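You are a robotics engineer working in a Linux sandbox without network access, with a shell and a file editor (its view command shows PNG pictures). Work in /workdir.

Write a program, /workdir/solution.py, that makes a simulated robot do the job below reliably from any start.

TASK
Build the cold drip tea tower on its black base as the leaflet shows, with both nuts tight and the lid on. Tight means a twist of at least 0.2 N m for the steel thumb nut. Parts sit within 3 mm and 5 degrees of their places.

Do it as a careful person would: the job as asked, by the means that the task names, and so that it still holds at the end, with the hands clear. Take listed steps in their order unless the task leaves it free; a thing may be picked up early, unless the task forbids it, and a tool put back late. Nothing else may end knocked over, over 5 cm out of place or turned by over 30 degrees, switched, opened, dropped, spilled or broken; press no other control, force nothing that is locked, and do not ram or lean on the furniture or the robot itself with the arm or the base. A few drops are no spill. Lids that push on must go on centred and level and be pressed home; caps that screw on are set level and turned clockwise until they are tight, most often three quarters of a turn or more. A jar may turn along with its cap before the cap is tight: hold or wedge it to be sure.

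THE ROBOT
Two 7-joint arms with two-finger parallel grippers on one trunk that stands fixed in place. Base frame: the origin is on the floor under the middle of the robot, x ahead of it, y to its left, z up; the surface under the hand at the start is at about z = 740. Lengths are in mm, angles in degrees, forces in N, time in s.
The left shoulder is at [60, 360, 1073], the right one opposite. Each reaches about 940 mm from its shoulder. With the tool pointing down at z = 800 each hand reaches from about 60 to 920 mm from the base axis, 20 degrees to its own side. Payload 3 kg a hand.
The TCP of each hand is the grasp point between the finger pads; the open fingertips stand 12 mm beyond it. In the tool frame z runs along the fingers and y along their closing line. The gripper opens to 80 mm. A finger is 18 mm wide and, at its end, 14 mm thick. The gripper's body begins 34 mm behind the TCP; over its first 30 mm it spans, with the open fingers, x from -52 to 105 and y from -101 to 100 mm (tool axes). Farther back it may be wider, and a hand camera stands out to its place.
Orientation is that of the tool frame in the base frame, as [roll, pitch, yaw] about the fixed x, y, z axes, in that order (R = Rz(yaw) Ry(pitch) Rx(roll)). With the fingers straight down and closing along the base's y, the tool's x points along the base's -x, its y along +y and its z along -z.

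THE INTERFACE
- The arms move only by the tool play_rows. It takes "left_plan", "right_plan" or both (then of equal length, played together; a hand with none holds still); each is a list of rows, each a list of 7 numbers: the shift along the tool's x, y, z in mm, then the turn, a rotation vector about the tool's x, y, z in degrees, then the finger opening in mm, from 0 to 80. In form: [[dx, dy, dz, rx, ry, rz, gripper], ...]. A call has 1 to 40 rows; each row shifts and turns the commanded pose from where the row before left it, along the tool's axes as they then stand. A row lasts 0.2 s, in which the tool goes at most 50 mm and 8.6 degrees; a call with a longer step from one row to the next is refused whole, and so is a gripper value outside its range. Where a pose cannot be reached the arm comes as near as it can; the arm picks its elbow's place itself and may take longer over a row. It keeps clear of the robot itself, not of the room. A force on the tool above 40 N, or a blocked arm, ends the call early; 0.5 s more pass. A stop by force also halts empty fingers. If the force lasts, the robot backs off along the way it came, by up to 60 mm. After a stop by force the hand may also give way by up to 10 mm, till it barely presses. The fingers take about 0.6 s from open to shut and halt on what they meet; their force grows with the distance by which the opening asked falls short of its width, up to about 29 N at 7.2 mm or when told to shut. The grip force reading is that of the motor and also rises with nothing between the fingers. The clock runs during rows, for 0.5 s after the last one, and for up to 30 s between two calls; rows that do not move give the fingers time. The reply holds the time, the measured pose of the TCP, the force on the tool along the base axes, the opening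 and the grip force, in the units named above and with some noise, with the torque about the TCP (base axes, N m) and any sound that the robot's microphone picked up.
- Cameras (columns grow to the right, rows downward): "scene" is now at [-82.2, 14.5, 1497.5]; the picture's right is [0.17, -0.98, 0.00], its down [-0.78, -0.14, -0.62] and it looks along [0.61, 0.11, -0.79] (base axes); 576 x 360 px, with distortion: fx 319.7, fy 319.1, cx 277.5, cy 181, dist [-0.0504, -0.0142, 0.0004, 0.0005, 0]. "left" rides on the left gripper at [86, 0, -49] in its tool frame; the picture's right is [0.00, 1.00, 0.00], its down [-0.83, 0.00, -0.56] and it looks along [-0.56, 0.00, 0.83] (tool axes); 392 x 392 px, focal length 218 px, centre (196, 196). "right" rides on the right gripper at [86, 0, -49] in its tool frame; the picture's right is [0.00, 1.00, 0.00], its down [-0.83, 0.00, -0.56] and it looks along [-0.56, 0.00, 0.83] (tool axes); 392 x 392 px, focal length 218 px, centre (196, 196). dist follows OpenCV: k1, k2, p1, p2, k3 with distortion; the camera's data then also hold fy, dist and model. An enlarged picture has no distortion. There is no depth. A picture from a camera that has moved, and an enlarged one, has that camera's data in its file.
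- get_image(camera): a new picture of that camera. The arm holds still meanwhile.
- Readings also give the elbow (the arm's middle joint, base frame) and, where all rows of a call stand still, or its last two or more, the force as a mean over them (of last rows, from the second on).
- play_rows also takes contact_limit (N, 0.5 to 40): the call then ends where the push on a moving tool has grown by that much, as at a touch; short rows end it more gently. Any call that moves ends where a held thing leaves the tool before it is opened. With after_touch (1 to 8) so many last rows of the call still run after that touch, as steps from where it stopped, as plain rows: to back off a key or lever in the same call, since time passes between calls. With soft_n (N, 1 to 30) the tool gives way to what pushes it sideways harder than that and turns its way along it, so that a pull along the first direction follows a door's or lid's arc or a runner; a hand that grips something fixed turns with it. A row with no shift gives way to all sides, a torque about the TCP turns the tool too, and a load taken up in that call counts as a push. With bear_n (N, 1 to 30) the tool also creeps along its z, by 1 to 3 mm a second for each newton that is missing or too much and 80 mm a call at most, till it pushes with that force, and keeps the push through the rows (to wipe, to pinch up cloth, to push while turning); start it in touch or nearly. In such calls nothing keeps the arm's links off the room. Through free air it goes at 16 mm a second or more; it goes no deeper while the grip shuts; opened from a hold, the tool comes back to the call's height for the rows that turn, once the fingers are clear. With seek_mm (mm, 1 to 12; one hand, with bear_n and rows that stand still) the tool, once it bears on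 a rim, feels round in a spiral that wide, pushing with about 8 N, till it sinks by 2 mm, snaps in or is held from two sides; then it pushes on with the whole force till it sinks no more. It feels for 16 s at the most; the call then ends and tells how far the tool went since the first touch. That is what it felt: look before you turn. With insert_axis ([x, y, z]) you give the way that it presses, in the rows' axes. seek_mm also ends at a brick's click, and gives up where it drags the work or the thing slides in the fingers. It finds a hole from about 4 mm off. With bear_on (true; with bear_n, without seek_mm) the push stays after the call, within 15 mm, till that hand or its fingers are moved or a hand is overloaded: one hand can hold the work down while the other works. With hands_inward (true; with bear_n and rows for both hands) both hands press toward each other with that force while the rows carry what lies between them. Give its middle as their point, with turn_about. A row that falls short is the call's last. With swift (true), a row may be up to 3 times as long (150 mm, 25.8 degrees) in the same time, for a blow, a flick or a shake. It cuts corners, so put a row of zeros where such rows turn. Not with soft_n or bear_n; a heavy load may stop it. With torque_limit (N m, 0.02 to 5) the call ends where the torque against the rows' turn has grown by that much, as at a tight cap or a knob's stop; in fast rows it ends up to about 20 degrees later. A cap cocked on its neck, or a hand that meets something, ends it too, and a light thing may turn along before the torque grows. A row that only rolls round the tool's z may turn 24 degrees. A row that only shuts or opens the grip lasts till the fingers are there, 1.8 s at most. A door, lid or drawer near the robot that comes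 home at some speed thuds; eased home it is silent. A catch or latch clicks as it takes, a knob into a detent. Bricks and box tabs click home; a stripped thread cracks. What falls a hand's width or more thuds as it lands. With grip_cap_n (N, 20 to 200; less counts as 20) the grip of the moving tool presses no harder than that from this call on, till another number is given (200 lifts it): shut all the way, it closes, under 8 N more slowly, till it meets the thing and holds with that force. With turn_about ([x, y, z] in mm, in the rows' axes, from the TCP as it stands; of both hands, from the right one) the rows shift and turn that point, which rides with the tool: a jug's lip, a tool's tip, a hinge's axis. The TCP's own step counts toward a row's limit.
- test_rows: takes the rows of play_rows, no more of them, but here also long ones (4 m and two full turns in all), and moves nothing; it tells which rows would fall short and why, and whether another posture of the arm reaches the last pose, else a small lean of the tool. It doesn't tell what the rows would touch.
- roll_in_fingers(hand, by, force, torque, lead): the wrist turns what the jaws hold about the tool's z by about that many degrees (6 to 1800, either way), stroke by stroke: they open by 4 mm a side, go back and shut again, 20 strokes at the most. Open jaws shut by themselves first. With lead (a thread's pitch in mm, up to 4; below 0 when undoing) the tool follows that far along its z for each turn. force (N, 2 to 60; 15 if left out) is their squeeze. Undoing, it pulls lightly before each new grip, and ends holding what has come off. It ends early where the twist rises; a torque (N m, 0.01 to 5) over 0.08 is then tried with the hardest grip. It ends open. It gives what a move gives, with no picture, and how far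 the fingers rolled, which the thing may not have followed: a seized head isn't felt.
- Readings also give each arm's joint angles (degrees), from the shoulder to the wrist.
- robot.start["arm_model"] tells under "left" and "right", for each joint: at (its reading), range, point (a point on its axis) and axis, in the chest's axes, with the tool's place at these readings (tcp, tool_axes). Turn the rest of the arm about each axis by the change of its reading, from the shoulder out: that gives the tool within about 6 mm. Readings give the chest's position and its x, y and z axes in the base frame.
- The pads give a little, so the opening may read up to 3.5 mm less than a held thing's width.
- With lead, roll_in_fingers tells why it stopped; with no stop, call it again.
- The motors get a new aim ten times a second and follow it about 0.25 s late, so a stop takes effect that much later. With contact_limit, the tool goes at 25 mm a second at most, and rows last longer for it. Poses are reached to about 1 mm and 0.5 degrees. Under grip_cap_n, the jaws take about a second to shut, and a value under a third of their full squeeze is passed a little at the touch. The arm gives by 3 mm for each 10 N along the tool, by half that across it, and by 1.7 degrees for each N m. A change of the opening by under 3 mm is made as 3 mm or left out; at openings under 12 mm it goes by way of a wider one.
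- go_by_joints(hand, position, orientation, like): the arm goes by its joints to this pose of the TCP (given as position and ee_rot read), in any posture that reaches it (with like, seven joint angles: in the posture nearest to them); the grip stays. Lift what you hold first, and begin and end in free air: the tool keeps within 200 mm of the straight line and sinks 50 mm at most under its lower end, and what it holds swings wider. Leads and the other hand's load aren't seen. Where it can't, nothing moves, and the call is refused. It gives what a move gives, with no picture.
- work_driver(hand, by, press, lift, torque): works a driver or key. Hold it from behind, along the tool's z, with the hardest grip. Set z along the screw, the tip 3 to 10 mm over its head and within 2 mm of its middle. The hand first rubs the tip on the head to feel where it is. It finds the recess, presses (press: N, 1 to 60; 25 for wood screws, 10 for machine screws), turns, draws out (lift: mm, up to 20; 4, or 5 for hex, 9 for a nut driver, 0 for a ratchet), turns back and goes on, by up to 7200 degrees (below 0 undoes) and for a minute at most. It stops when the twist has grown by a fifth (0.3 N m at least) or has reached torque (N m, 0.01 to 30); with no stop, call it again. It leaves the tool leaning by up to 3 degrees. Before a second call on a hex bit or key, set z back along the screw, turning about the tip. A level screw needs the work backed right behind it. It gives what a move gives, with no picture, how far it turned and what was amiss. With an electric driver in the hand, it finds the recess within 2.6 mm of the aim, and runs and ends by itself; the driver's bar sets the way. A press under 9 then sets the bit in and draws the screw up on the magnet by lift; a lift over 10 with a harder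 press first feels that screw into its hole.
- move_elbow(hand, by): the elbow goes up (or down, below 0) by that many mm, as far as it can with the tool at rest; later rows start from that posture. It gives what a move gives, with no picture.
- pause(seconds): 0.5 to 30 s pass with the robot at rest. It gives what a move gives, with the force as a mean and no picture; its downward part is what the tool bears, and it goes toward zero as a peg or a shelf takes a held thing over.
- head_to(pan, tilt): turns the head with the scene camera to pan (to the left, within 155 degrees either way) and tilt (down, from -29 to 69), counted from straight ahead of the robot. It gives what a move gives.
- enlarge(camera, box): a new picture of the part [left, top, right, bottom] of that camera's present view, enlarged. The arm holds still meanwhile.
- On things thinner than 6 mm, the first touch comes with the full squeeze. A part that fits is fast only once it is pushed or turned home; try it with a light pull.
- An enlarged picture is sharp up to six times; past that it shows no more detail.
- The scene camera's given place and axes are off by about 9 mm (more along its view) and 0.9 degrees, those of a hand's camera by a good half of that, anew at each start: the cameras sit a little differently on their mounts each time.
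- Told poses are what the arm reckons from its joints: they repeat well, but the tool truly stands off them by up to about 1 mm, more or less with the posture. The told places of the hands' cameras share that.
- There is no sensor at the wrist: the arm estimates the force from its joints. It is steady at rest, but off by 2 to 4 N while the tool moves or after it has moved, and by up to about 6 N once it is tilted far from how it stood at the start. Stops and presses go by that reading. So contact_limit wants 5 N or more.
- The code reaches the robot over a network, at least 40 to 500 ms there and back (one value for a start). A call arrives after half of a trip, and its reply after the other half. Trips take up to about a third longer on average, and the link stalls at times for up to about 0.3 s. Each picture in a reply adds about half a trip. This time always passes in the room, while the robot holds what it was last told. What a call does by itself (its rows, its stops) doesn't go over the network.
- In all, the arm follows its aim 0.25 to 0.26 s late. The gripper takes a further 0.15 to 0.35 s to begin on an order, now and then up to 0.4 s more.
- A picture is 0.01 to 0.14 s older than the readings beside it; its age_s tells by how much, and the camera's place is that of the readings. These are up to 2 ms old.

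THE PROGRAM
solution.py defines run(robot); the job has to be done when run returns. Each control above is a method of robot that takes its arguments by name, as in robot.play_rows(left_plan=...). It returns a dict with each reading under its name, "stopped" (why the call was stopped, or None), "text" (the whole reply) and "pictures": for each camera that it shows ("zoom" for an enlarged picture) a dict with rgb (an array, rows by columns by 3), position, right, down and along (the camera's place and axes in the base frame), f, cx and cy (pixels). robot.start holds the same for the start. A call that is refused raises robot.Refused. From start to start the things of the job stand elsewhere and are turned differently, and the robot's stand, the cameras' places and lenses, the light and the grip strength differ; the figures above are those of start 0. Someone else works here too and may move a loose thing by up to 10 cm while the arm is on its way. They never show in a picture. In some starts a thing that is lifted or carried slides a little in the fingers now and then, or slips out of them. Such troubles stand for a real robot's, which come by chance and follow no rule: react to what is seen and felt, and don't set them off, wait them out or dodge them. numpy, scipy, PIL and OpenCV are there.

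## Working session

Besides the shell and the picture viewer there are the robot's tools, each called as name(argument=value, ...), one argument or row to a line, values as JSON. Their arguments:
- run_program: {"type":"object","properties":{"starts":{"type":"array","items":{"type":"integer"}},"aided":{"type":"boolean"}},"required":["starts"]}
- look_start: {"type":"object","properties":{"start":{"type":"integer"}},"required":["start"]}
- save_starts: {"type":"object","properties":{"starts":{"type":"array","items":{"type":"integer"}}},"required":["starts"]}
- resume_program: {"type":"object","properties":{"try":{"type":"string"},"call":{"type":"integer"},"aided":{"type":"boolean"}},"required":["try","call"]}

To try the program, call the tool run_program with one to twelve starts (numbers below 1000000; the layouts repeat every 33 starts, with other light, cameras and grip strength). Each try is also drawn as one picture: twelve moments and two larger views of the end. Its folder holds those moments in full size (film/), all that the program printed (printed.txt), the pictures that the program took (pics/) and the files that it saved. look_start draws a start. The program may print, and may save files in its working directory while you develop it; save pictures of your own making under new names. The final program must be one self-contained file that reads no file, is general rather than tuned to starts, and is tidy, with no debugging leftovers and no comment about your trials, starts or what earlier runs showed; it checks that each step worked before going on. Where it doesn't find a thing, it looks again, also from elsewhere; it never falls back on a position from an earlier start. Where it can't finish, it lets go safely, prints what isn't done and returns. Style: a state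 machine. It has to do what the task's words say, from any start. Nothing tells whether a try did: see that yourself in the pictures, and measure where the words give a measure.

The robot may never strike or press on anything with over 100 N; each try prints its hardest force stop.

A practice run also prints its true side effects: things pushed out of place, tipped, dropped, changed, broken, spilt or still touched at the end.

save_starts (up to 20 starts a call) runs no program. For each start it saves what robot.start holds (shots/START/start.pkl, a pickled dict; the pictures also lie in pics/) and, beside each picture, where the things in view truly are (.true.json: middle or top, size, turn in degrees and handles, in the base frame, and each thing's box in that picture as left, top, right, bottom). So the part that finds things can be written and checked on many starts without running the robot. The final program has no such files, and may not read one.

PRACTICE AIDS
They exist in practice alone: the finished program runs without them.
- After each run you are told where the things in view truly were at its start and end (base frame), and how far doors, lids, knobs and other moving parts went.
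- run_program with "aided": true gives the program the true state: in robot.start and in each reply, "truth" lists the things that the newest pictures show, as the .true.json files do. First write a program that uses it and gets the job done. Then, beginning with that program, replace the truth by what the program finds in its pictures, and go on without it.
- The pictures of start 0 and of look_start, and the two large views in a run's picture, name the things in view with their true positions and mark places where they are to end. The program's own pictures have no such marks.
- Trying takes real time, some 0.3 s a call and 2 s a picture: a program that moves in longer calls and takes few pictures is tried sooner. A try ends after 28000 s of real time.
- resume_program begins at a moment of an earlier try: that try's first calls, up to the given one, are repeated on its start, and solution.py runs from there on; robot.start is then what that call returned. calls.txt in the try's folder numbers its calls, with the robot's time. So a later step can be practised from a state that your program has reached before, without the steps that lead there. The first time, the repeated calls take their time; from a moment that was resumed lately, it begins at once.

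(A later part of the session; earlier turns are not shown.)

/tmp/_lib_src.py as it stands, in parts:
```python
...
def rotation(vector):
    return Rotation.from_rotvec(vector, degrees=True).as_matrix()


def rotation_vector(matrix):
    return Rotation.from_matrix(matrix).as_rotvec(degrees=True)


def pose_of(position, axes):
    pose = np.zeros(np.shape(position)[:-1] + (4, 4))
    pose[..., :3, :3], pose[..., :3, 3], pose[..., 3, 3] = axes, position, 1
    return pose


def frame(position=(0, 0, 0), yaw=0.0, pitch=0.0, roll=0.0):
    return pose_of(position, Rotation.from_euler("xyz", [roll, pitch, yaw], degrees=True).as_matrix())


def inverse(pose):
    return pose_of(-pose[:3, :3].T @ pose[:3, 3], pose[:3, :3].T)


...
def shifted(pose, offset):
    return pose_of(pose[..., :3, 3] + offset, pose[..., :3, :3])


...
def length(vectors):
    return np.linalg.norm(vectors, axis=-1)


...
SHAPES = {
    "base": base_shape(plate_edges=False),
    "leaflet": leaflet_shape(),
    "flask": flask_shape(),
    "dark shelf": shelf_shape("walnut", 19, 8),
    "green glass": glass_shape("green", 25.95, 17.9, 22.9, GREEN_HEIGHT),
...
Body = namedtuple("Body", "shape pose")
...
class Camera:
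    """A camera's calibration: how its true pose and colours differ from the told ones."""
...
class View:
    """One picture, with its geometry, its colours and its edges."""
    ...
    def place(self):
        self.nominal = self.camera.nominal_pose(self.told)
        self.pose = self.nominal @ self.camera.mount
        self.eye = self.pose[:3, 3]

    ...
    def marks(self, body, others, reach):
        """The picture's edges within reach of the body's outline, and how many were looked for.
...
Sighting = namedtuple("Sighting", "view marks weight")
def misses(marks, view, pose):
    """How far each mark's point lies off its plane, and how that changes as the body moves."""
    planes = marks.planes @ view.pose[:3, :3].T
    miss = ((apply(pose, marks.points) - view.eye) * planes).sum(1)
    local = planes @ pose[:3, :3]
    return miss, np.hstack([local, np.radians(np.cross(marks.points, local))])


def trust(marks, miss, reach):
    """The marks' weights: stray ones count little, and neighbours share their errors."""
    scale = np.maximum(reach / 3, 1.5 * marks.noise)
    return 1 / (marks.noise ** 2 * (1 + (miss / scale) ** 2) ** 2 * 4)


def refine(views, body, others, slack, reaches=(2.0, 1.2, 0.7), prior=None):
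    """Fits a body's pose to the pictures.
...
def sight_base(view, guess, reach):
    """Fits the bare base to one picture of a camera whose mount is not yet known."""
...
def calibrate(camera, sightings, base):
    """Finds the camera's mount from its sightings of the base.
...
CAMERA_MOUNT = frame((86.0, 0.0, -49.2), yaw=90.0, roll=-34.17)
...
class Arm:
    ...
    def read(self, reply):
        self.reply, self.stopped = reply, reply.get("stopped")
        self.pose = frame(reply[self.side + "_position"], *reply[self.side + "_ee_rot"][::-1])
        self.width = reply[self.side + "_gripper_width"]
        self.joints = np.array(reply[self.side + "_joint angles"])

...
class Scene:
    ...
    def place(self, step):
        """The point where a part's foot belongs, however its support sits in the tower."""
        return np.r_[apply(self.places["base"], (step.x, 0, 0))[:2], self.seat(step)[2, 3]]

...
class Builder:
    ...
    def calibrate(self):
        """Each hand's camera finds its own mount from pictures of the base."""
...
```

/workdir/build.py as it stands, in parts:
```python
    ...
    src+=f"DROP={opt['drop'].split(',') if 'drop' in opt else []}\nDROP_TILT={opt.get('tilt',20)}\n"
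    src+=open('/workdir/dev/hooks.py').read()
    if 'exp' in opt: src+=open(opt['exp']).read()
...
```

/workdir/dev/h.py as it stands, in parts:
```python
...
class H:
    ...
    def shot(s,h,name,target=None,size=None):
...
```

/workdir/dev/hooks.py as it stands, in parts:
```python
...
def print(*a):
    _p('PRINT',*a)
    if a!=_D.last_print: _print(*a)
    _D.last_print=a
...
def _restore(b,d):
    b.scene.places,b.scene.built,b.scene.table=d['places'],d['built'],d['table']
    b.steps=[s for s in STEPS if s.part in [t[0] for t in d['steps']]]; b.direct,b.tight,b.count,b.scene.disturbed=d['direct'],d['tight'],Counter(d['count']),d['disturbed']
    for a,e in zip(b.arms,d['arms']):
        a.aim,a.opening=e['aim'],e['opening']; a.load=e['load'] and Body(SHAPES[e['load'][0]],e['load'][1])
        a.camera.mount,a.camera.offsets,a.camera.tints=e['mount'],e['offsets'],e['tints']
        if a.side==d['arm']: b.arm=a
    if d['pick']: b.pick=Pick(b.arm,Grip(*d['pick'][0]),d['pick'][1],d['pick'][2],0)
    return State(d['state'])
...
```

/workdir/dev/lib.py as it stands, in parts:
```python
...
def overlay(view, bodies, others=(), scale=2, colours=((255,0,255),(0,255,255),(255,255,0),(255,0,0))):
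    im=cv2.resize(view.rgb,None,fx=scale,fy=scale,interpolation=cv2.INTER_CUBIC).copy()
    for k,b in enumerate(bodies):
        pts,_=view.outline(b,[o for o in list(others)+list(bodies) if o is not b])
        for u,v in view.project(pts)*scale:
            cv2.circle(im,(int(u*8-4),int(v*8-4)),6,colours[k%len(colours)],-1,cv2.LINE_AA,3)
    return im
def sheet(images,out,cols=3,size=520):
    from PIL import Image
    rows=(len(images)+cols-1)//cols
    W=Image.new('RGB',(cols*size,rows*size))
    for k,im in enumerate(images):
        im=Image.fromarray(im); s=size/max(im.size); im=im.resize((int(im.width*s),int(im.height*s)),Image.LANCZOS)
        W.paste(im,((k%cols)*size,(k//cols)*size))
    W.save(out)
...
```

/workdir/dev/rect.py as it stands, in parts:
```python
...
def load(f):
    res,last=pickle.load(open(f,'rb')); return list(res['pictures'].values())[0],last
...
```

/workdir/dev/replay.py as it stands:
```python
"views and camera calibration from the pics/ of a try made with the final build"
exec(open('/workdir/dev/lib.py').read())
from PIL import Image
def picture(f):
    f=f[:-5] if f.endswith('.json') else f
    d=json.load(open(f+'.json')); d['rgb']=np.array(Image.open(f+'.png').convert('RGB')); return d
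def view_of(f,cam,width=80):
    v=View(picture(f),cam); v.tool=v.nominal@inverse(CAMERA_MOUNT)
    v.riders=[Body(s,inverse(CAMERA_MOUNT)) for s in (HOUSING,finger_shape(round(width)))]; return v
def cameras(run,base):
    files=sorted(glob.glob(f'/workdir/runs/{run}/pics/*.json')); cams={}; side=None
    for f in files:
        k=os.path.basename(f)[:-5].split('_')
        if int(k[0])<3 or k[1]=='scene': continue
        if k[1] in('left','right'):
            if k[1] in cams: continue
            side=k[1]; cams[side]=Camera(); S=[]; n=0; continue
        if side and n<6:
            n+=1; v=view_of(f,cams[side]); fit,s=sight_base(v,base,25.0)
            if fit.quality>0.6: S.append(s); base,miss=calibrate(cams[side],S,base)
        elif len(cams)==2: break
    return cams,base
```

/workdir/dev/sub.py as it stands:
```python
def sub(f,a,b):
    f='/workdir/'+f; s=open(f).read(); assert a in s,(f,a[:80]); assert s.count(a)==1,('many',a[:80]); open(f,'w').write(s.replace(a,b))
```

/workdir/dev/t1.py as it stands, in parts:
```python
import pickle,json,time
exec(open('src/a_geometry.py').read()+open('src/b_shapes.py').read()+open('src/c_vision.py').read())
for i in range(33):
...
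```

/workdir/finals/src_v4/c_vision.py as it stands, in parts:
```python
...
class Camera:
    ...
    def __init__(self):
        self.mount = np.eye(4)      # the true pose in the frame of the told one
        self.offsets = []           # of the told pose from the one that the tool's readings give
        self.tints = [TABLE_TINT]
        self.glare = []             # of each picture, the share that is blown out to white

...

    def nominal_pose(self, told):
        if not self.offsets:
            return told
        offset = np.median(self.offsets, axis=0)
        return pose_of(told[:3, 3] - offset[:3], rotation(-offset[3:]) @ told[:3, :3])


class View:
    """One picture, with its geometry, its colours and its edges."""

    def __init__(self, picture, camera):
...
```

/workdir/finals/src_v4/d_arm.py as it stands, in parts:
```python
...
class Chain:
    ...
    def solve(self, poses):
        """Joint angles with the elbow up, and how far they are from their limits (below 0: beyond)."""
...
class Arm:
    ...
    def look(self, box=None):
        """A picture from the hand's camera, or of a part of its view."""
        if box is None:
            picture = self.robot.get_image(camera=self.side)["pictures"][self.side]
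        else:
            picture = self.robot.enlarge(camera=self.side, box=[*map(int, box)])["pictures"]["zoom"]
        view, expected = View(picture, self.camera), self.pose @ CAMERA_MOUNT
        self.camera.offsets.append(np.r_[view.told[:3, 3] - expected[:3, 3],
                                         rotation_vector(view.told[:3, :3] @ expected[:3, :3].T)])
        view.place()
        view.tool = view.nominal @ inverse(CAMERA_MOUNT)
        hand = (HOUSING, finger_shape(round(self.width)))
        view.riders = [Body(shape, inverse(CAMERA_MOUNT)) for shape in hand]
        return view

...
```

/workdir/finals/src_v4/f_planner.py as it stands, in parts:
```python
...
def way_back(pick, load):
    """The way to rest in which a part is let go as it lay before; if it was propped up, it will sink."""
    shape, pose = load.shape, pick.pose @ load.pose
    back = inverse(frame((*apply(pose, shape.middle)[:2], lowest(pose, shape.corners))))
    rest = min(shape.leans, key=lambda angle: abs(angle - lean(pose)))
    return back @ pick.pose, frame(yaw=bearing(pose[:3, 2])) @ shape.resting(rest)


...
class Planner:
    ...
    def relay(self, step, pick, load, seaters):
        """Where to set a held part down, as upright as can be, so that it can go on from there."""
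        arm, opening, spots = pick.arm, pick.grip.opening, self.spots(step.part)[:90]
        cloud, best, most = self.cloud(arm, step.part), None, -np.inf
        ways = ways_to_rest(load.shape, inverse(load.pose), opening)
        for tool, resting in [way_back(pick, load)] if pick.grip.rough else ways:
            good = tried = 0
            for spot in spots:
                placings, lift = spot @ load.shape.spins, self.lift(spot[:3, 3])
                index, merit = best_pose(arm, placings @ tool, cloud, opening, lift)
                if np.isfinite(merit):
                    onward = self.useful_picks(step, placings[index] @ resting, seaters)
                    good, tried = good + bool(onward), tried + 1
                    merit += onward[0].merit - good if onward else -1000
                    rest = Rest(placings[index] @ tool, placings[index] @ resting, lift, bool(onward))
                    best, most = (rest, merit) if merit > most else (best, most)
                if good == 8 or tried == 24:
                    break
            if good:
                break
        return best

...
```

View /workdir/v/a.png

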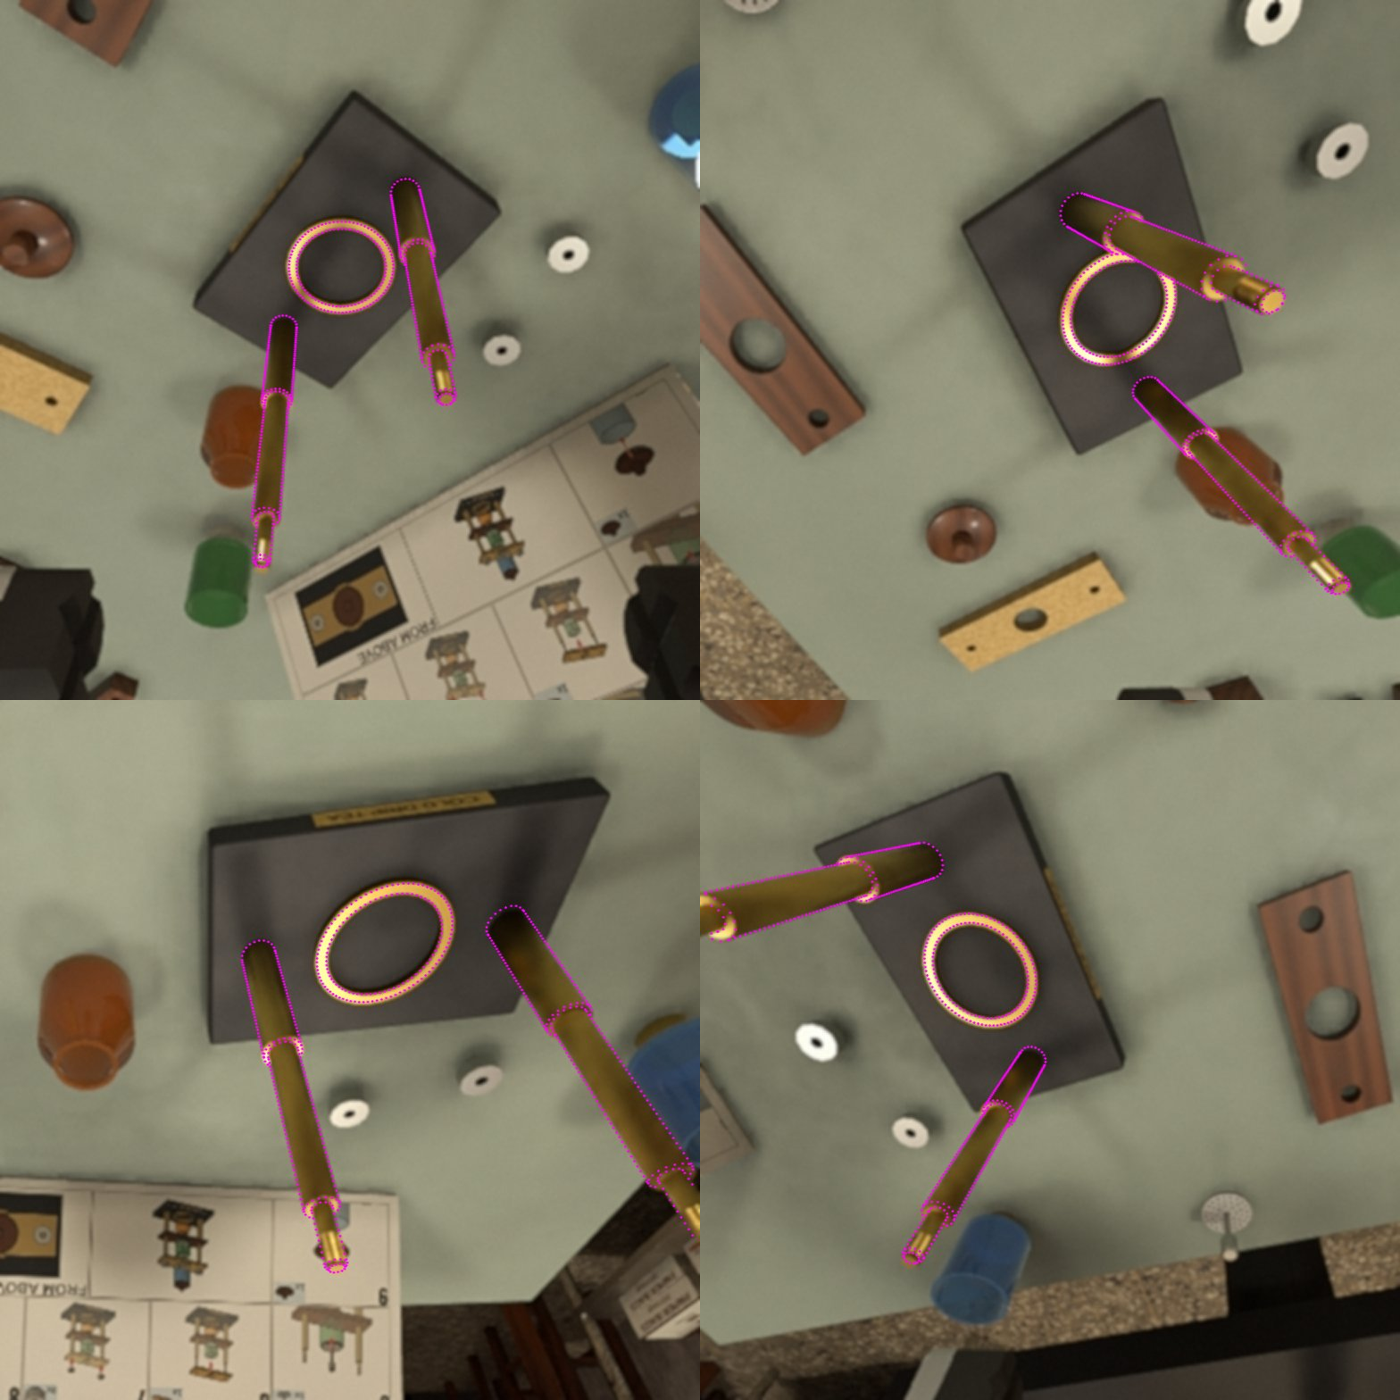

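```bash
cd /workdir && export OMP_NUM_THREADS=1 && cat > dev/t76.py <<'EOF'
"second pass of the calibration"
exec(open('/workdir/dev/replay.py').read())
def calib_files(run):
    out={}; side=None
    for f in sorted(glob.glob(f'/workdir/runs/{run}/pics/*.json')):
        k=os.path.basename(f)[:-5].split('_')
        if int(k[0])<3 or k[1]=='scene': continue
        if k[1] in('left','right') and k[1] not in out: side=k[1]; out[side]=[]; continue
        if side and len(out[side])<6:
            if out[side] and picture(f)['position']==picture(out[side][-1])['position']: out[side].pop(); break
            out[side].append(f)
        elif len(out)==2: break
    return out
def first_pass(files,base):
    cam=Camera(); S=[]; Q=[]
    for f in files:
        v=view_of(f,cam); fit,s=sight_base(v,base,25.0); Q.append(fit.quality)
        if fit.quality>0.6: S.append(s); base,miss=calibrate(cam,S,base)
    return cam,S,base,miss,np.array(Q)
def again(cam,S,base,reaches):
    for reach in reaches:
        N=[]
        for v,_,_ in S:
            v.place(); m=v.marks(Body(SHAPES['base'],base),[],reach)[0]; N.append(Sighting(v,m,trust(m,misses(m,v,base)[0],reach)))
        base,miss=calibrate(cam,N,base)
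    return N,base,miss
def resight(cam,S,base):
    N=[]
    for v,_,_ in S:
        v.place(); N.append(sight_base(v,base,5.0)[1])
    base,miss=calibrate(cam,N,base); return N,base,miss
def q_of(S,base):
    for v,_,_ in S: v.place()
    return np.mean([refine([v],Body(SHAPES['base'],base),[],np.diag([.3,.3,.3,.05,.05,.1]),(0.8,)).quality for v,_,_ in S])
if __name__=='__main__':
  for run in sys.argv[1:]:
    n=int(run.split('start')[1]); T=shot(n)[1]['base']
    for side,files in calib_files(run).items():
        for off in ((0,0),(7,12)):
            cam,S,base,miss,Q=first_pass(files,shifted(T,(*off,0))); m0=cam.mount.copy(); b0=base
            line=f'{run} {side[0]} {len(S)} first {m0[:3,3].round(1)} b {(base-T)[:2,3].round(1)} miss {miss:.2f} q {q_of(S,base):.2f}'
            N,base,miss=again(cam,S,b0,(2.5,1.6,1.1,0.8)); line+=f' | again {cam.mount[:3,3].round(1)} b {(base-T)[:2,3].round(1)} miss {miss:.2f} q {q_of(S,base):.2f}'
            cam.mount=m0; N,base,miss=resight(cam,S,b0); line+=f' | resight {cam.mount[:3,3].round(1)} miss {miss:.2f} q {q_of(S,base):.2f}'
            print(line,flush=True)
EOF
time python3 dev/t76.py 044_start157 042_start157 040_start140 040_start145 039_start129 039_start134 042_start152
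```

```text
044_start157 l 6 first [-3.4  6.   8.5] b [-1.2 -0.4] miss 0.37 q 0.87 | again [-3.6  5.9  8.6] b [-1.2 -0.4] miss 0.35 q 0.87 | resight [-3.4  6.   8.5] miss 0.37 q 0.87
044_start157 l 6 first [-3.4  6.   8.5] b [-1.2 -0.4] miss 0.37 q 0.87 | again [-3.6  5.9  8.6] b [-1.2 -0.4] miss 0.35 q 0.86 | resight [-3.4  6.   8.5] miss 0.37 q 0.87
044_start157 r 6 first [ -4.3  -2.9 -16.2] b [ 0.7 -0.4] miss 0.53 q 0.79 | again [ -4.6  -3.1 -16. ] b [ 0.9 -0.6] miss 0.49 q 0.79 | resight [ -4.3  -2.9 -16.2] miss 0.52 q 0.79
044_start157 r 6 first [ -4.3  -2.9 -16.2] b [ 0.7 -0.4] miss 0.52 q 0.79 | again [ -4.6  -3.1 -16. ] b [ 0.9 -0.6] miss 0.49 q 0.79 | resight [ -4.4  -2.9 -16.2] miss 0.52 q 0.78
042_start157 l 6 first [-3.6  5.9  8.5] b [-1.2 -0.3] miss 0.39 q 0.86 | again [-3.7  5.8  8.7] b [-1.3 -0.4] miss 0.37 q 0.86 | resight [-3.6  5.9  8.5] miss 0.39 q 0.86
042_start157 l 6 first [-3.6  5.9  8.5] b [-1.2 -0.3] miss 0.39 q 0.86 | again [-3.7  5.8  8.7] b [-1.3 -0.4] miss 0.37 q 0.86 | resight [-3.6  5.9  8.5] miss 0.39 q 0.86
042_start157 r 6 first [ -4.2  -3.  -16.2] b [ 0.7 -0.4] miss 0.55 q 0.79 | again [ -4.3  -3.1 -16. ] b [ 0.9 -0.5] miss 0.51 q 0.78 | resight [ -4.2  -3.1 -16.1] miss 0.55 q 0.79
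042_start157 r 6 first [ -4.1  -3.  -16.2] b [ 0.7 -0.4] miss 0.54 q 0.79 | again [ -4.3  -3.1 -16. ] b [ 0.9 -0.5] miss 0.51 q 0.78 | resight [ -4.2  -3.1 -16.1] miss 0.55 q 0.79
040_start140 l 6 first [ 5.6  5.1 -5.4] b [ 0.2 -0.9] miss 0.33 q 0.86 | again [ 5.5  5.  -5.3] b [ 0.1 -0.9] miss 0.32 q 0.87 | resight [ 5.6  5.1 -5.4] miss 0.34 q 0.86
040_start140 l 6 first [ 5.6  5.1 -5.4] b [ 0.2 -0.9] miss 0.33 q 0.86 | again [ 5.5  5.  -5.3] b [ 0.1 -0.9] miss 0.32 q 0.87 | resight [ 5.7  5.1 -5.4] miss 0.34 q 0.86
040_start140 r 6 first [-1.7 -2.4  9.5] b [0.4 0.3] miss 0.50 q 0.78 | again [-1.9 -2.6 10. ] b [0.3 0.2] miss 0.47 q 0.79 | resight [-1.9 -2.4  9.4] miss 0.51 q 0.78
040_start140 r 6 first [-1.7 -2.4  9.5] b [0.4 0.2] miss 0.51 q 0.78 | again [-1.9 -2.6 10. ] b [0.3 0.2] miss 0.47 q 0.79 | resight [-1.9 -2.4  9.4] miss 0.51 q 0.78
040_start145 l 6 first [ 0.9 -1.2 -4.4] b [-0.3 -0.3] miss 0.49 q 0.87 | again [ 0.7 -1.3 -4.3] b [-0.4 -0.3] miss 0.33 q 0.87 | resight [ 0.9 -1.2 -4.4] miss 0.49 q 0.87
040_start145 l 6 first [ 0.9 -1.2 -4.4] b [-0.3 -0.3] miss 0.49 q 0.87 | again [ 0.7 -1.3 -4.3] b [-0.4 -0.3] miss 0.33 q 0.87 | resight [ 0.9 -1.2 -4.4] miss 0.50 q 0.87
040_start145 r 6 first [ 5.4 -0.3 -5.9] b [0.5 1. ] miss 0.32 q 0.86 | again [ 5.5 -0.4 -6. ] b [0.5 1. ] miss 0.31 q 0.86 | resight [ 5.4 -0.3 -5.9] miss 0.32 q 0.86
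040_start145 r 6 first [ 5.4 -0.3 -5.9] b [0.5 1. ] miss 0.32 q 0.86 | again [ 5.5 -0.4 -6. ] b [0.5 1. ] miss 0.31 q 0.86 | resight [ 5.4 -0.3 -5.9] miss 0.32 q 0.86
039_start129 l 6 first [ 3.5  0.6 -1.6] b [0.5 0.2] miss 0.54 q 0.87 | again [ 3.2  0.5 -1.5] b [0.4 0.3] miss 0.37 q 0.87 | resight [ 3.5  0.6 -1.6] miss 0.55 q 0.86
039_start129 l 6 first [ 3.5  0.6 -1.6] b [0.5 0.2] miss 0.54 q 0.87 | again [ 3.2  0.5 -1.5] b [0.4 0.3] miss 0.37 q 0.87 | resight [ 3.5  0.6 -1.6] miss 0.54 q 0.86
039_start129 r 6 first [-0.8 -6.5  8.3] b [-0.3  0.3] miss 0.38 q 0.86 | again [-0.7 -6.6  8.4] b [-0.3  0.2] miss 0.36 q 0.86 | resight [-0.8 -6.5  8.3] miss 0.38 q 0.86
039_start129 r 6 first [-0.9 -6.5  8.3] b [-0.3  0.3] miss 0.37 q 0.86 | again [-0.7 -6.6  8.4] b [-0.3  0.2] miss 0.35 q 0.86 | resight [-0.8 -6.5  8.3] miss 0.38 q 0.86
039_start134 l 6 first [-0.8 -3.9  8.2] b [0.1 0.1] miss 0.35 q 0.85 | again [-0.8 -3.9  8.1] b [0.  0.1] miss 0.33 q 0.85 | resight [-0.8 -3.9  8.2] miss 0.35 q 0.85
039_start134 l 6 first [-0.8 -3.9  8.2] b [0.1 0.1] miss 0.35 q 0.85 | again [-0.8 -3.9  8.1] b [0.  0.1] miss 0.33 q 0.85 | resight [-0.8 -3.9  8.2] miss 0.35 q 0.85
039_start134 r 6 first [ 1.3  5.4 -6.6] b [1.  0.2] miss 0.51 q 0.81 | again [ 1.3  5.5 -6.2] b [1.  0.1] miss 0.51 q 0.80 | resight [ 1.3  5.4 -6.6] miss 0.52 q 0.81
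039_start134 r 6 first [ 1.3  5.4 -6.6] b [1.  0.2] miss 0.51 q 0.81 | again [ 1.3  5.5 -6.2] b [1.  0.1] miss 0.51 q 0.80 | resight [ 1.3  5.4 -6.6] miss 0.52 q 0.81
042_start152 l 5 first [ 2.9  2.  -9.8] b [-2.7  0.4] miss 0.91 q 0.77 | again [ 3.3  2.  -9.9] b [-2.8  0.5] miss 0.69 q 0.78 | resight [ 2.9  2.  -9.8] miss 0.90 q 0.77
042_start152 l 5 first [ 2.9  2.  -9.8] b [-2.7  0.4] miss 0.90 q 0.77 | again [ 3.3  2.  -9.9] b [-2.8  0.5] miss 0.68 q 0.78 | resight [ 2.9  2.  -9.8] miss 0.90 q 0.77
042_start152 r 6 first [-1.4 -4.  -1.5] b [0.2 0.6] miss 0.53 q 0.77 | again [-1.5 -4.1 -1.3] b [0.  0.6] miss 0.52 q 0.76 | resight [-1.4 -4.  -1.5] miss 0.53 q 0.77
042_start152 r 6 first [-1.4 -4.  -1.5] b [0.2 0.6] miss 0.53 q 0.77 | again [-1.5 -4.1 -1.3] b [0.  0.6] miss 0.52 q 0.76 | resight [-1.4 -4.  -1.5] miss 0.53 q 0.77
real	1m21.017s
user	1m12.458s
sys	0m7.353s
```

```bash
cd /workdir && export OMP_NUM_THREADS=1 && cat > dev/t77.py <<'EOF'
import pickle,glob,numpy as np
np.set_printoptions(precision=2,suppress=True,linewidth=200)
d=pickle.load(open(sorted(glob.glob('/workdir/runs/044_start157/s0*.pkl'))[-1],'rb'))
for a in d['arms']:
    o=np.array(a['offsets']); print(len(o),np.median(o,0),o.std(0)); print(o[:9])
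rows=[]
for r in sorted(glob.glob('/workdir/runs/0[34]*')):
    f=sorted(glob.glob(r+'/s0*.pkl'))
    if not f: continue
    d=pickle.load(open(f[-1],'rb'))
    for a,s in zip(d['arms'],'lr'):
        o=np.array(a['offsets']); rows.append((r[-12:],s,np.median(o,0),o.std(0)))
print('sd of medians',np.std([r[2] for r in rows],0),'mean',np.mean([r[2] for r in rows],0),'mean sd',np.mean([r[3] for r in rows],0))
for r in sorted(rows,key=lambda r:-np.linalg.norm(r[2][3:]))[:10]: print(*r)
EOF
python3 dev/t77.py
```

```text
49 [-0.94  0.23  0.25 -0.03  0.02  0.02] [0.34 0.33 0.31 0.07 0.15 0.04]
[[-0.93  0.23  0.   -0.05 -0.07 -0.05]
 [-0.93  0.33  0.   -0.05 -0.06 -0.05]
 [-0.61  0.11  0.25 -0.   -0.07  0.04]
 [-1.22 -0.17  0.4  -0.11 -0.11 -0.01]
 [-1.    0.37  0.35 -0.03 -0.03  0.02]
 [-1.18  0.17  0.3  -0.04 -0.03  0.11]
 [-0.32 -0.1   0.3  -0.    0.09  0.03]
 [-0.2   0.82  0.79  0.06  0.44  0.  ]
 [-0.4   1.12  0.89  0.04  0.46  0.  ]]
75 [ 2.24  0.25 -3.25 -0.02 -0.03 -0.  ] [1.89 0.89 0.56 0.04 0.05 0.04]
[[ 2.45  1.22 -3.4  -0.02  0.01 -0.02]
 [ 2.35  1.22 -3.2  -0.02  0.   -0.01]
 [ 2.77 -1.55 -3.35 -0.04 -0.03  0.01]
 [ 3.42  0.34 -2.64  0.04 -0.04 -0.03]
 [ 1.61  1.88 -3.6  -0.01  0.02  0.04]
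 [ 0.87  2.9  -2.76  0.03  0.08  0.06]
 [-2.07  0.18 -2.4   0.05 -0.06  0.13]
 [ 1.91 -0.01 -3.6  -0.06 -0.08  0.03]
 [ 1.91  0.09 -3.6  -0.06 -0.08  0.04]]
sd of medians [0.61 0.54 0.42 0.04 0.05 0.06] mean [-0.02  0.02  0.06 -0.   -0.02  0.  ] mean sd [0.25 0.24 0.28 0.05 0.06 0.05]
035_start116 l [-0.87  0.35  0.22  0.01 -0.16  0.04] [0.23 0.38 0.36 0.05 0.06 0.07]
040_start147 l [ 0.85 -0.26  0.34 -0.05 -0.03 -0.15] [0.15 0.22 0.24 0.05 0.06 0.04]
035_start116 r [ 0.49 -0.34 -0.1   0.03 -0.14  0.03] [0.19 0.28 0.4  0.06 0.07 0.04]
036_start127 l [-0.79  0.07  0.15 -0.02 -0.07  0.12] [0.21 0.35 0.18 0.1  0.06 0.03]
039_start128 l [-0.56 -0.64  0.25 -0.01 -0.07  0.12] [0.26 0.16 0.45 0.05 0.06 0.07]
035_start112 l [-0.81 -0.16  0.23  0.06 -0.11  0.04] [0.21 0.17 0.38 0.05 0.07 0.03]
039_start138 l [ 0.34  0.65  0.12 -0.12  0.06  0.02] [0.27 0.28 0.3  0.07 0.06 0.04]
035_start114 l [-0.59  0.64  0.14  0.06 -0.03 -0.11] [0.29 0.28 0.29 0.07 0.06 0.05]
036_start120 l [-0.41  0.86  0.29  0.01 -0.1   0.08] [0.2  0.26 0.36 0.05 0.08 0.04]
040_start141 r [-0.84  0.1   0.   -0.01 -0.12  0.03] [0.12 0.2  0.29 0.04 0.04 0.04]
```

```bash
cd /workdir && export OMP_NUM_THREADS=1 && cat > dev/t78.py <<'EOF'
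"told-pose offsets: room-fixed only, against room-fixed plus riding"
import pickle,glob,json,os,numpy as np
np.set_printoptions(precision=2,suppress=True,linewidth=200)
rows=[]
for r in sorted(glob.glob('/workdir/runs/0[234]*')):
    f=sorted(glob.glob(r+'/s0*.pkl'))
    if not f or not os.path.exists(r+'/pics/000_scene.json') or 'STATE park' not in open(r+'/log.txt').readline(): continue
    d=pickle.load(open(f[-1],'rb'))
    for a,s in zip(d['arms'],'lr'):
        o=np.array(a['offsets'])
        if len(o)>8: rows.append((o[:,:3].std(0).max(),r.split('/')[-1],s,np.median(o[:,:3],0)))
rows.sort(key=lambda r:-r[0]); print(len(rows))
for r in rows[:6]: print(round(r[0],2),*r[1:])
# the told mount in the start pictures of the saved starts
exec(open('/workdir/dev/lib.py').read())
out=[]
for p in sorted(glob.glob('/workdir/shots/*/start.pkl')):
    s=pickle.load(open(p,'rb'))
    for side in('left','right'):
        tool=frame(s[side+'_position'],*s[side+'_ee_rot'][::-1]); v=View(s['pictures'][side],Camera())
        rel=inverse(tool@CAMERA_MOUNT)@v.told; out.append((length(rel[:3,3]),p.split('/')[-2],side,rel[:3,3],s['pictures'][side]['f']))
out.sort(key=lambda r:-r[0]); print(len(out))
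for r in out[:10]: print(round(r[0],2),*r[1:])
EOF
python3 dev/t78.py
```

```text
90
1.89 044_start157 r [ 2.24  0.25 -3.25]
0.81 040_start143 r [-0.3   0.77 -1.55]
0.48 040_start145 l [-0.31 -0.72  0.35]
0.45 039_start128 l [-0.56 -0.64  0.25]
0.44 039_start139 l [-0.65  0.34  0.15]
0.4 035_start115 r [-0.59 -0.31 -0.06]
304
3.43 30 left [-0.12  1.24  3.19] 218.3
2.53 75 left [0.1  0.95 2.34] 218.3
2.22 5002 right [ 0.4  -2.14 -0.43] 218.3
1.61 5032 right [ 0.   -1.61 -0.12] 218.3
1.49 7 left [ 1.3   0.56 -0.47] 218.3
1.4 93 left [-0.1  -0.79 -1.14] 218.3
1.34 5055 left [-1.1   0.64 -0.41] 218.3
1.32 71 left [ 1.26  0.3  -0.22] 218.3
1.32 18 left [-0.2  -1.08 -0.73] 218.3
1.3 32 left [-1.2   0.36 -0.36] 218.3
```

```bash
cd /workdir && export OMP_NUM_THREADS=1 && python3 - <<'EOF'
exec(open('/workdir/dev/sub.py').read())
sub('src/c_vision.py','''        self.offsets = []           # of the told pose from the one that the tool's readings give
''','''        self.offsets = []           # of the told pose from what the tool's readings give: shift, turn, axes
''')
sub('src/c_vision.py','''    def nominal_pose(self, told):
        if not self.offsets:
            return told
        offset = np.median(self.offsets, axis=0)
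        return pose_of(told[:3, 3] - offset[:3], rotation(-offset[3:]) @ told[:3, :3])
''','''    def nominal_pose(self, told):
        """The told pose without its offset, of which a part is fixed in the room and a part rides along."""
        if not self.offsets:
            return told
        shifts, turns, axes = zip(*self.offsets)
        design = np.vstack([np.hstack([np.eye(3), each]) for each in axes])
        parts = np.linalg.solve(design.T @ design + 0.2 * np.eye(6), design.T @ np.hstack(shifts))
        return pose_of(told[:3, 3] - parts[:3] - told[:3, :3] @ parts[3:],
                       rotation(-np.median(turns, axis=0)) @ told[:3, :3])
''')
sub('src/d_arm.py','''        self.camera.offsets.append(np.r_[view.told[:3, 3] - expected[:3, 3],
                                         rotation_vector(view.told[:3, :3] @ expected[:3, :3].T)])
''','''        axes = expected[:3, :3]
        self.camera.offsets.append(((view.told - expected)[:3, 3], rotation_vector(view.told[:3, :3] @ axes.T),
                                    axes))
''')
sub('src/f_planner.py','''        for tool, resting in [way_back(pick, load)] if pick.grip.rough else ways:
''','''        for tool, resting in ways if ways and not pick.grip.rough else [way_back(pick, load)]:
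''')
sub('dev/hooks.py',"a.camera.mount,a.camera.offsets,a.camera.tints=e['mount'],e['offsets'],e['tints']","a.camera.mount,a.camera.offsets,a.camera.tints=e['mount'],[o if isinstance(o,tuple) else (o[:3],o[3:],np.zeros((3,3))) for o in e['offsets']],e['tints']")
EOF
awk 'length>110' src/*.py; sed -n 265,296p src/d_arm.py
cat > dev/t79.py <<'EOF'
"157: calibration with the two-part offset"
exec(open('/workdir/dev/t76.py').read().split("if __name__")[0])
run='044_start157'; T=shot(157)[1]['base']
d=pickle.load(open(sorted(glob.glob(f'/workdir/runs/{run}/s0*.pkl'))[-1],'rb'))
for (side,files),a in zip(calib_files(run).items(),d['arms']):
    cam=Camera(); S=[]; base=T; O=a['offsets']
    for k,f in enumerate(files):
        v=view_of(f,cam); cam.offsets+=[(o[:3],o[3:],v.told[:3,:3]) for o in (O[:2] if k==0 else [O[k+1]])]; v.place()
        fit,s=sight_base(v,base,25.0); S.append(s); base,miss=calibrate(cam,S,base)
    print(side,cam.mount[:3,3],(base-T)[:2,3],round(miss,2),'residual',[round(length(s.view.told[:3,3]-o[:3]-s.view.nominal[:3,3]),2) for s,o in zip(S,O[1:])])
EOF
python3 dev/t79.py; ls runs/042_start152/pics | grep json | head -20 | tr '\n' ' '
```

```text
        self.camera.offsets.append(((view.told - expected)[:3, 3], rotation_vector(view.told[:3, :3] @ axes.T),
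    def swing(self, pose, joints, splits=3):
        """Goes to the pose by the joints; a way that the robot refuses is asked for in halves."""
        angles = Rotation.from_matrix(pose[:3, :3]).as_euler("xyz", degrees=True)
        try:
            self.read(self.robot.go_by_joints(hand=self.side, position=pose[:3, 3].tolist(),
                                              orientation=angles.tolist(), like=joints.tolist()))
        except self.robot.Refused:
            if not splits:
                raise
            halfway = (self.joints + joints) / 2
            self.swing(self.chain.forward(halfway[None])[0][0], halfway, splits - 1)
            self.swing(pose, joints, splits - 1)
            return
        arrived = not self.stopped and apart(self.pose, pose)[0] < 5
        self.aim = pose if arrived else self.pose
        self.check_load()
        if not arrived:
            raise Trouble(f"the {self.side} arm was stopped on its way ({self.stopped})")

    # ----- the fingers and the camera

    def set_fingers(self, opening):
        self.opening = float(np.clip(opening, 0, 80))
        self.refresh()

    def take(self, load, grip):
        """Shuts the fingers on a body, and tells whether they hold it."""
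        self.set_fingers(grip.width + 0.5)
        self.set_fingers(0 if grip.rough else grip.width - 12)
        held = self.width > 3 if grip.rough else -7 < self.width - grip.width < 3
        self.load = load if held else None
        return held
left [-3.49  5.9   8.11] [-0.52 -0.4 ] 0.38 residual [np.float64(0.29), np.float64(0.35), np.float64(0.38), np.float64(0.22), np.float64(0.48), np.float64(0.43)]
right [ -4.41  -2.74 -12.22] [ 0.13 -0.06] 0.5 residual [np.float64(0.11), np.float64(0.18), np.float64(0.25), np.float64(0.46), np.float64(0.56), np.float64(0.88)]
000_left.json 000_right.json 000_scene.json 012_scene.json 018_left.json 019_zoom.json 023_zoom.json 027_zoom.json 031_zoom.json 033_zoom.json 045_right.json 046_zoom.json 051_zoom.json 055_zoom.json 058_zoom.json 062_zoom.json 066_zoom.json 070_zoom.json 071_zoom.json 072_zoom.json 
```

```bash
cd /workdir && grep -v -e go_by_joints -e ' rows' -e route runs/039_start138/log.txt | cut -c1-200 | sed -n '26,50p'; ls runs/039_start138/s0*.pkl | head; ls runs/042_start154/pics | grep png | sed -n '60,110p' | tr '\n' ' '
```

```text
[  93.7 c68]   leaflet [562.5  323.79 740.69] yaw 5.31 lean 0.02 
[  93.7 c68] STATE choose flask cpu 26 pics 23
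[  93.7 c68]   choose flask right RELAY w 56 tilt 45 gap 17 ease 13 [875.47  -0.19 786.53] part lean 0
[  93.7 c68] STATE approach flask cpu 29 pics 23
[ 134.5 c77]   accept confirm flask True q [0.97] col 0.37 [876.59  -0.07 740.09] yaw 0.00 lean 0.01 moved [ 1.12  0.12 -0.45] 
[ 134.5 c78]   accept confirm green glass True q [0.86] col 0.79 [882.52  90.21 739.44] yaw -0.00 lean 0.00 moved [-1.99 -0.21 -0.55] 
[ 134.5 c78] STATE grasp flask cpu 30 pics 25
[ 139.8 c80]   lower free 
[ 139.8 c81]   accept confirm flask False q [0.23] col 0.00 [884.57 -12.29 740.15] yaw -0.00 lean 0.01 moved [  7.98 -12.21   0.06] 
[ 141.9 c82] STATE look_around flask cpu 30 pics 26
[ 141.9 c83]   accept find flask True q [0.72] col 0.51 [956.65 -43.53 739.62] yaw 0.00 lean 0.00 moved  
[ 141.9 c83] STATE choose flask cpu 30 pics 27
[ 141.9 c83] PRINT choose, flask: neither hand can get at the part
[ 141.9 c83] STATE recover flask cpu 31 pics 27
[ 147.0 c86] STATE survey flask cpu 31 pics 27
[ 195.1 c124]   accept confirm base True q [0.78] col 0.85 [446.03 106.4  740.  ] yaw 13.94 lean 0.00 moved [-0.09 -0.   -0.  ] 
[ 195.1 c124]   accept find flask False q [0.27 0.24 0.24] col 0.45 [934.74 -77.99 767.65] yaw -111.05 lean 90.01 moved  
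[ 195.1 c124]   accept find_in_tower flask False q [0.34] col 0.00 [445.93 106.99 764.64] yaw 13.94 lean 0.00 moved  
[ 195.1 c124]   accept flask no fits
[ 195.1 c124]   leaflet [562.5  323.79 740.69] yaw 5.31 lean 0.02 
[ 248.5 c145]   accept confirm base True q [0.76] col 0.84 [445.84 106.24 740.  ] yaw 14.03 lean 0.00 moved [-0.19 -0.15  0.  ] 
[ 248.5 c145]   accept confirm green glass True q [0.49] col 0.95 [882.45  90.21 740.67] yaw -0.00 lean 0.01 moved [-2.06 -0.21  0.68] 
[ 248.5 c145]   accept find flask False q [0.31 0.29 0.29 0.27] col 0.50 [954.33 -43.1  767.75] yaw -164.33 lean 90.00 moved  
[ 248.5 c145]   accept find_in_tower flask False q [0.27] col 0.00 [445.81 107.12 763.44] yaw 14.03 lean 0.00 moved  
[ 248.5 c145]   accept flask no fits
runs/039_start138/s0054_survey.pkl
runs/039_start138/s0068_choose.pkl
runs/039_start138/s0078_grasp.pkl
runs/039_start138/s0083_choose.pkl
runs/039_start138/s0083_recover.pkl
runs/039_start138/s0086_survey.pkl
runs/039_start138/s0188_recover.pkl
runs/039_start138/s0190_survey.pkl
runs/039_start138/s0230_choose.pkl
runs/039_start138/s0230_recover.pkl
202_left.png 215_zoom.png 216_left.png 220_left.png 225_left.png 232_left.png 235_left.png 250_zoom.png 251_zoom.png 256_zoom.png 257_left.png 261_zoom.png 263_left.png 275_zoom.png 276_zoom.png 277_zoom.png 278_zoom.png 283_zoom.png 284_zoom.png 285_zoom.png 286_zoom.png 294_zoom.png 295_zoom.png 296_zoom.png 297_zoom.png 306_zoom.png 307_zoom.png 308_zoom.png 309_zoom.png 318_zoom.png 319_zoom.png 320_zoom.png 321_zoom.png 328_zoom.png 329_zoom.png 330_zoom.png 331_zoom.png 339_zoom.png 340_zoom.png 341_zoom.png 342_zoom.png 349_zoom.png 350_zoom.png 351_zoom.png 352_zoom.png 361_zoom.png 362_zoom.png 363_zoom.png 364_zoom.png 373_zoom.png 374_zoom.png 
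```

```bash
cd /workdir && export OMP_NUM_THREADS=1 && python3 - <<'EOF'
exec(open('/workdir/dev/sub.py').read())
sub('src/d_arm.py','''        axes = expected[:3, :3]
        self.camera.offsets.append(((view.told - expected)[:3, 3], rotation_vector(view.told[:3, :3] @ axes.T),
                                    axes))
''','''        turn = rotation_vector(view.told[:3, :3] @ expected[:3, :3].T)
        self.camera.offsets.append(((view.told - expected)[:3, 3], turn, expected[:3, :3]))
''')
sub('src/c_vision.py','0.2 * np.eye(6), design.T','0.1 * np.eye(6), design.T')
EOF
cat > dev/t80.py <<'EOF'
exec(open('/workdir/dev/t76.py').read().split("if __name__")[0])
run='042_start152'; T=shot(152)[1]['base']; ims=[]
for side,files in calib_files(run).items():
    cam,S,base,miss,Q=first_pass(files,T); print(side,Q,miss)
    for v,m,w in S:
        v.place(); f=refine([v],Body(SHAPES['base'],base),[],np.diag([5,5,5,.5,.5,2]),(3,2,1.2,.8))
        print('  eye',v.eye.round(),'miss',np.median(abs(misses(m,v,base)[0])).round(2),'free',(f.pose-T)[:3,3],round(f.quality,2))
        ims.append(overlay(v,[Body(SHAPES['base'],base)]))
sheet(ims[:6],'/workdir/v/a.png',3,460)
EOF
python3 dev/t80.py
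```

```text
left [0.77 0.86 0.82 0.83 0.84] 0.9050518436711467
  eye [ 289.  -13. 1189.] miss 0.58 free [-2.27  1.05 -1.11] 0.76
  eye [ 290.  -92. 1128.] miss 0.5 free [-2.4   1.37 -0.82] 0.86
  eye [ 407. -164. 1108.] miss 0.32 free [-2.59  0.94  0.31] 0.82
  eye [ 640. -146. 1094.] miss 0.55 free [-2.8   1.23  0.7 ] 0.82
  eye [ 504.  -84. 1128.] miss 0.91 free [-3.65  1.67 -0.72] 0.84
right [0.75 0.66 0.72 0.82 0.85 0.73] 0.5301733638626958
  eye [ 192. -308. 1178.] miss 0.37 free [-0.05  0.4   0.47] 0.76
  eye [ 242. -245. 1119.] miss 0.53 free [ 0.59  1.28 -0.08] 0.66
  eye [ 334.  -71. 1118.] miss 0.33 free [ 0.07 -0.33 -1.54] 0.73
  eye [ 377. -258. 1098.] miss 0.34 free [0.32 0.64 0.14] 0.81
  eye [ 569. -250. 1119.] miss 0.41 free [-0.36  0.81  0.32] 0.86
  eye [ 407. -383. 1117.] miss 0.33 free [0.17 1.11 0.14] 0.72
```

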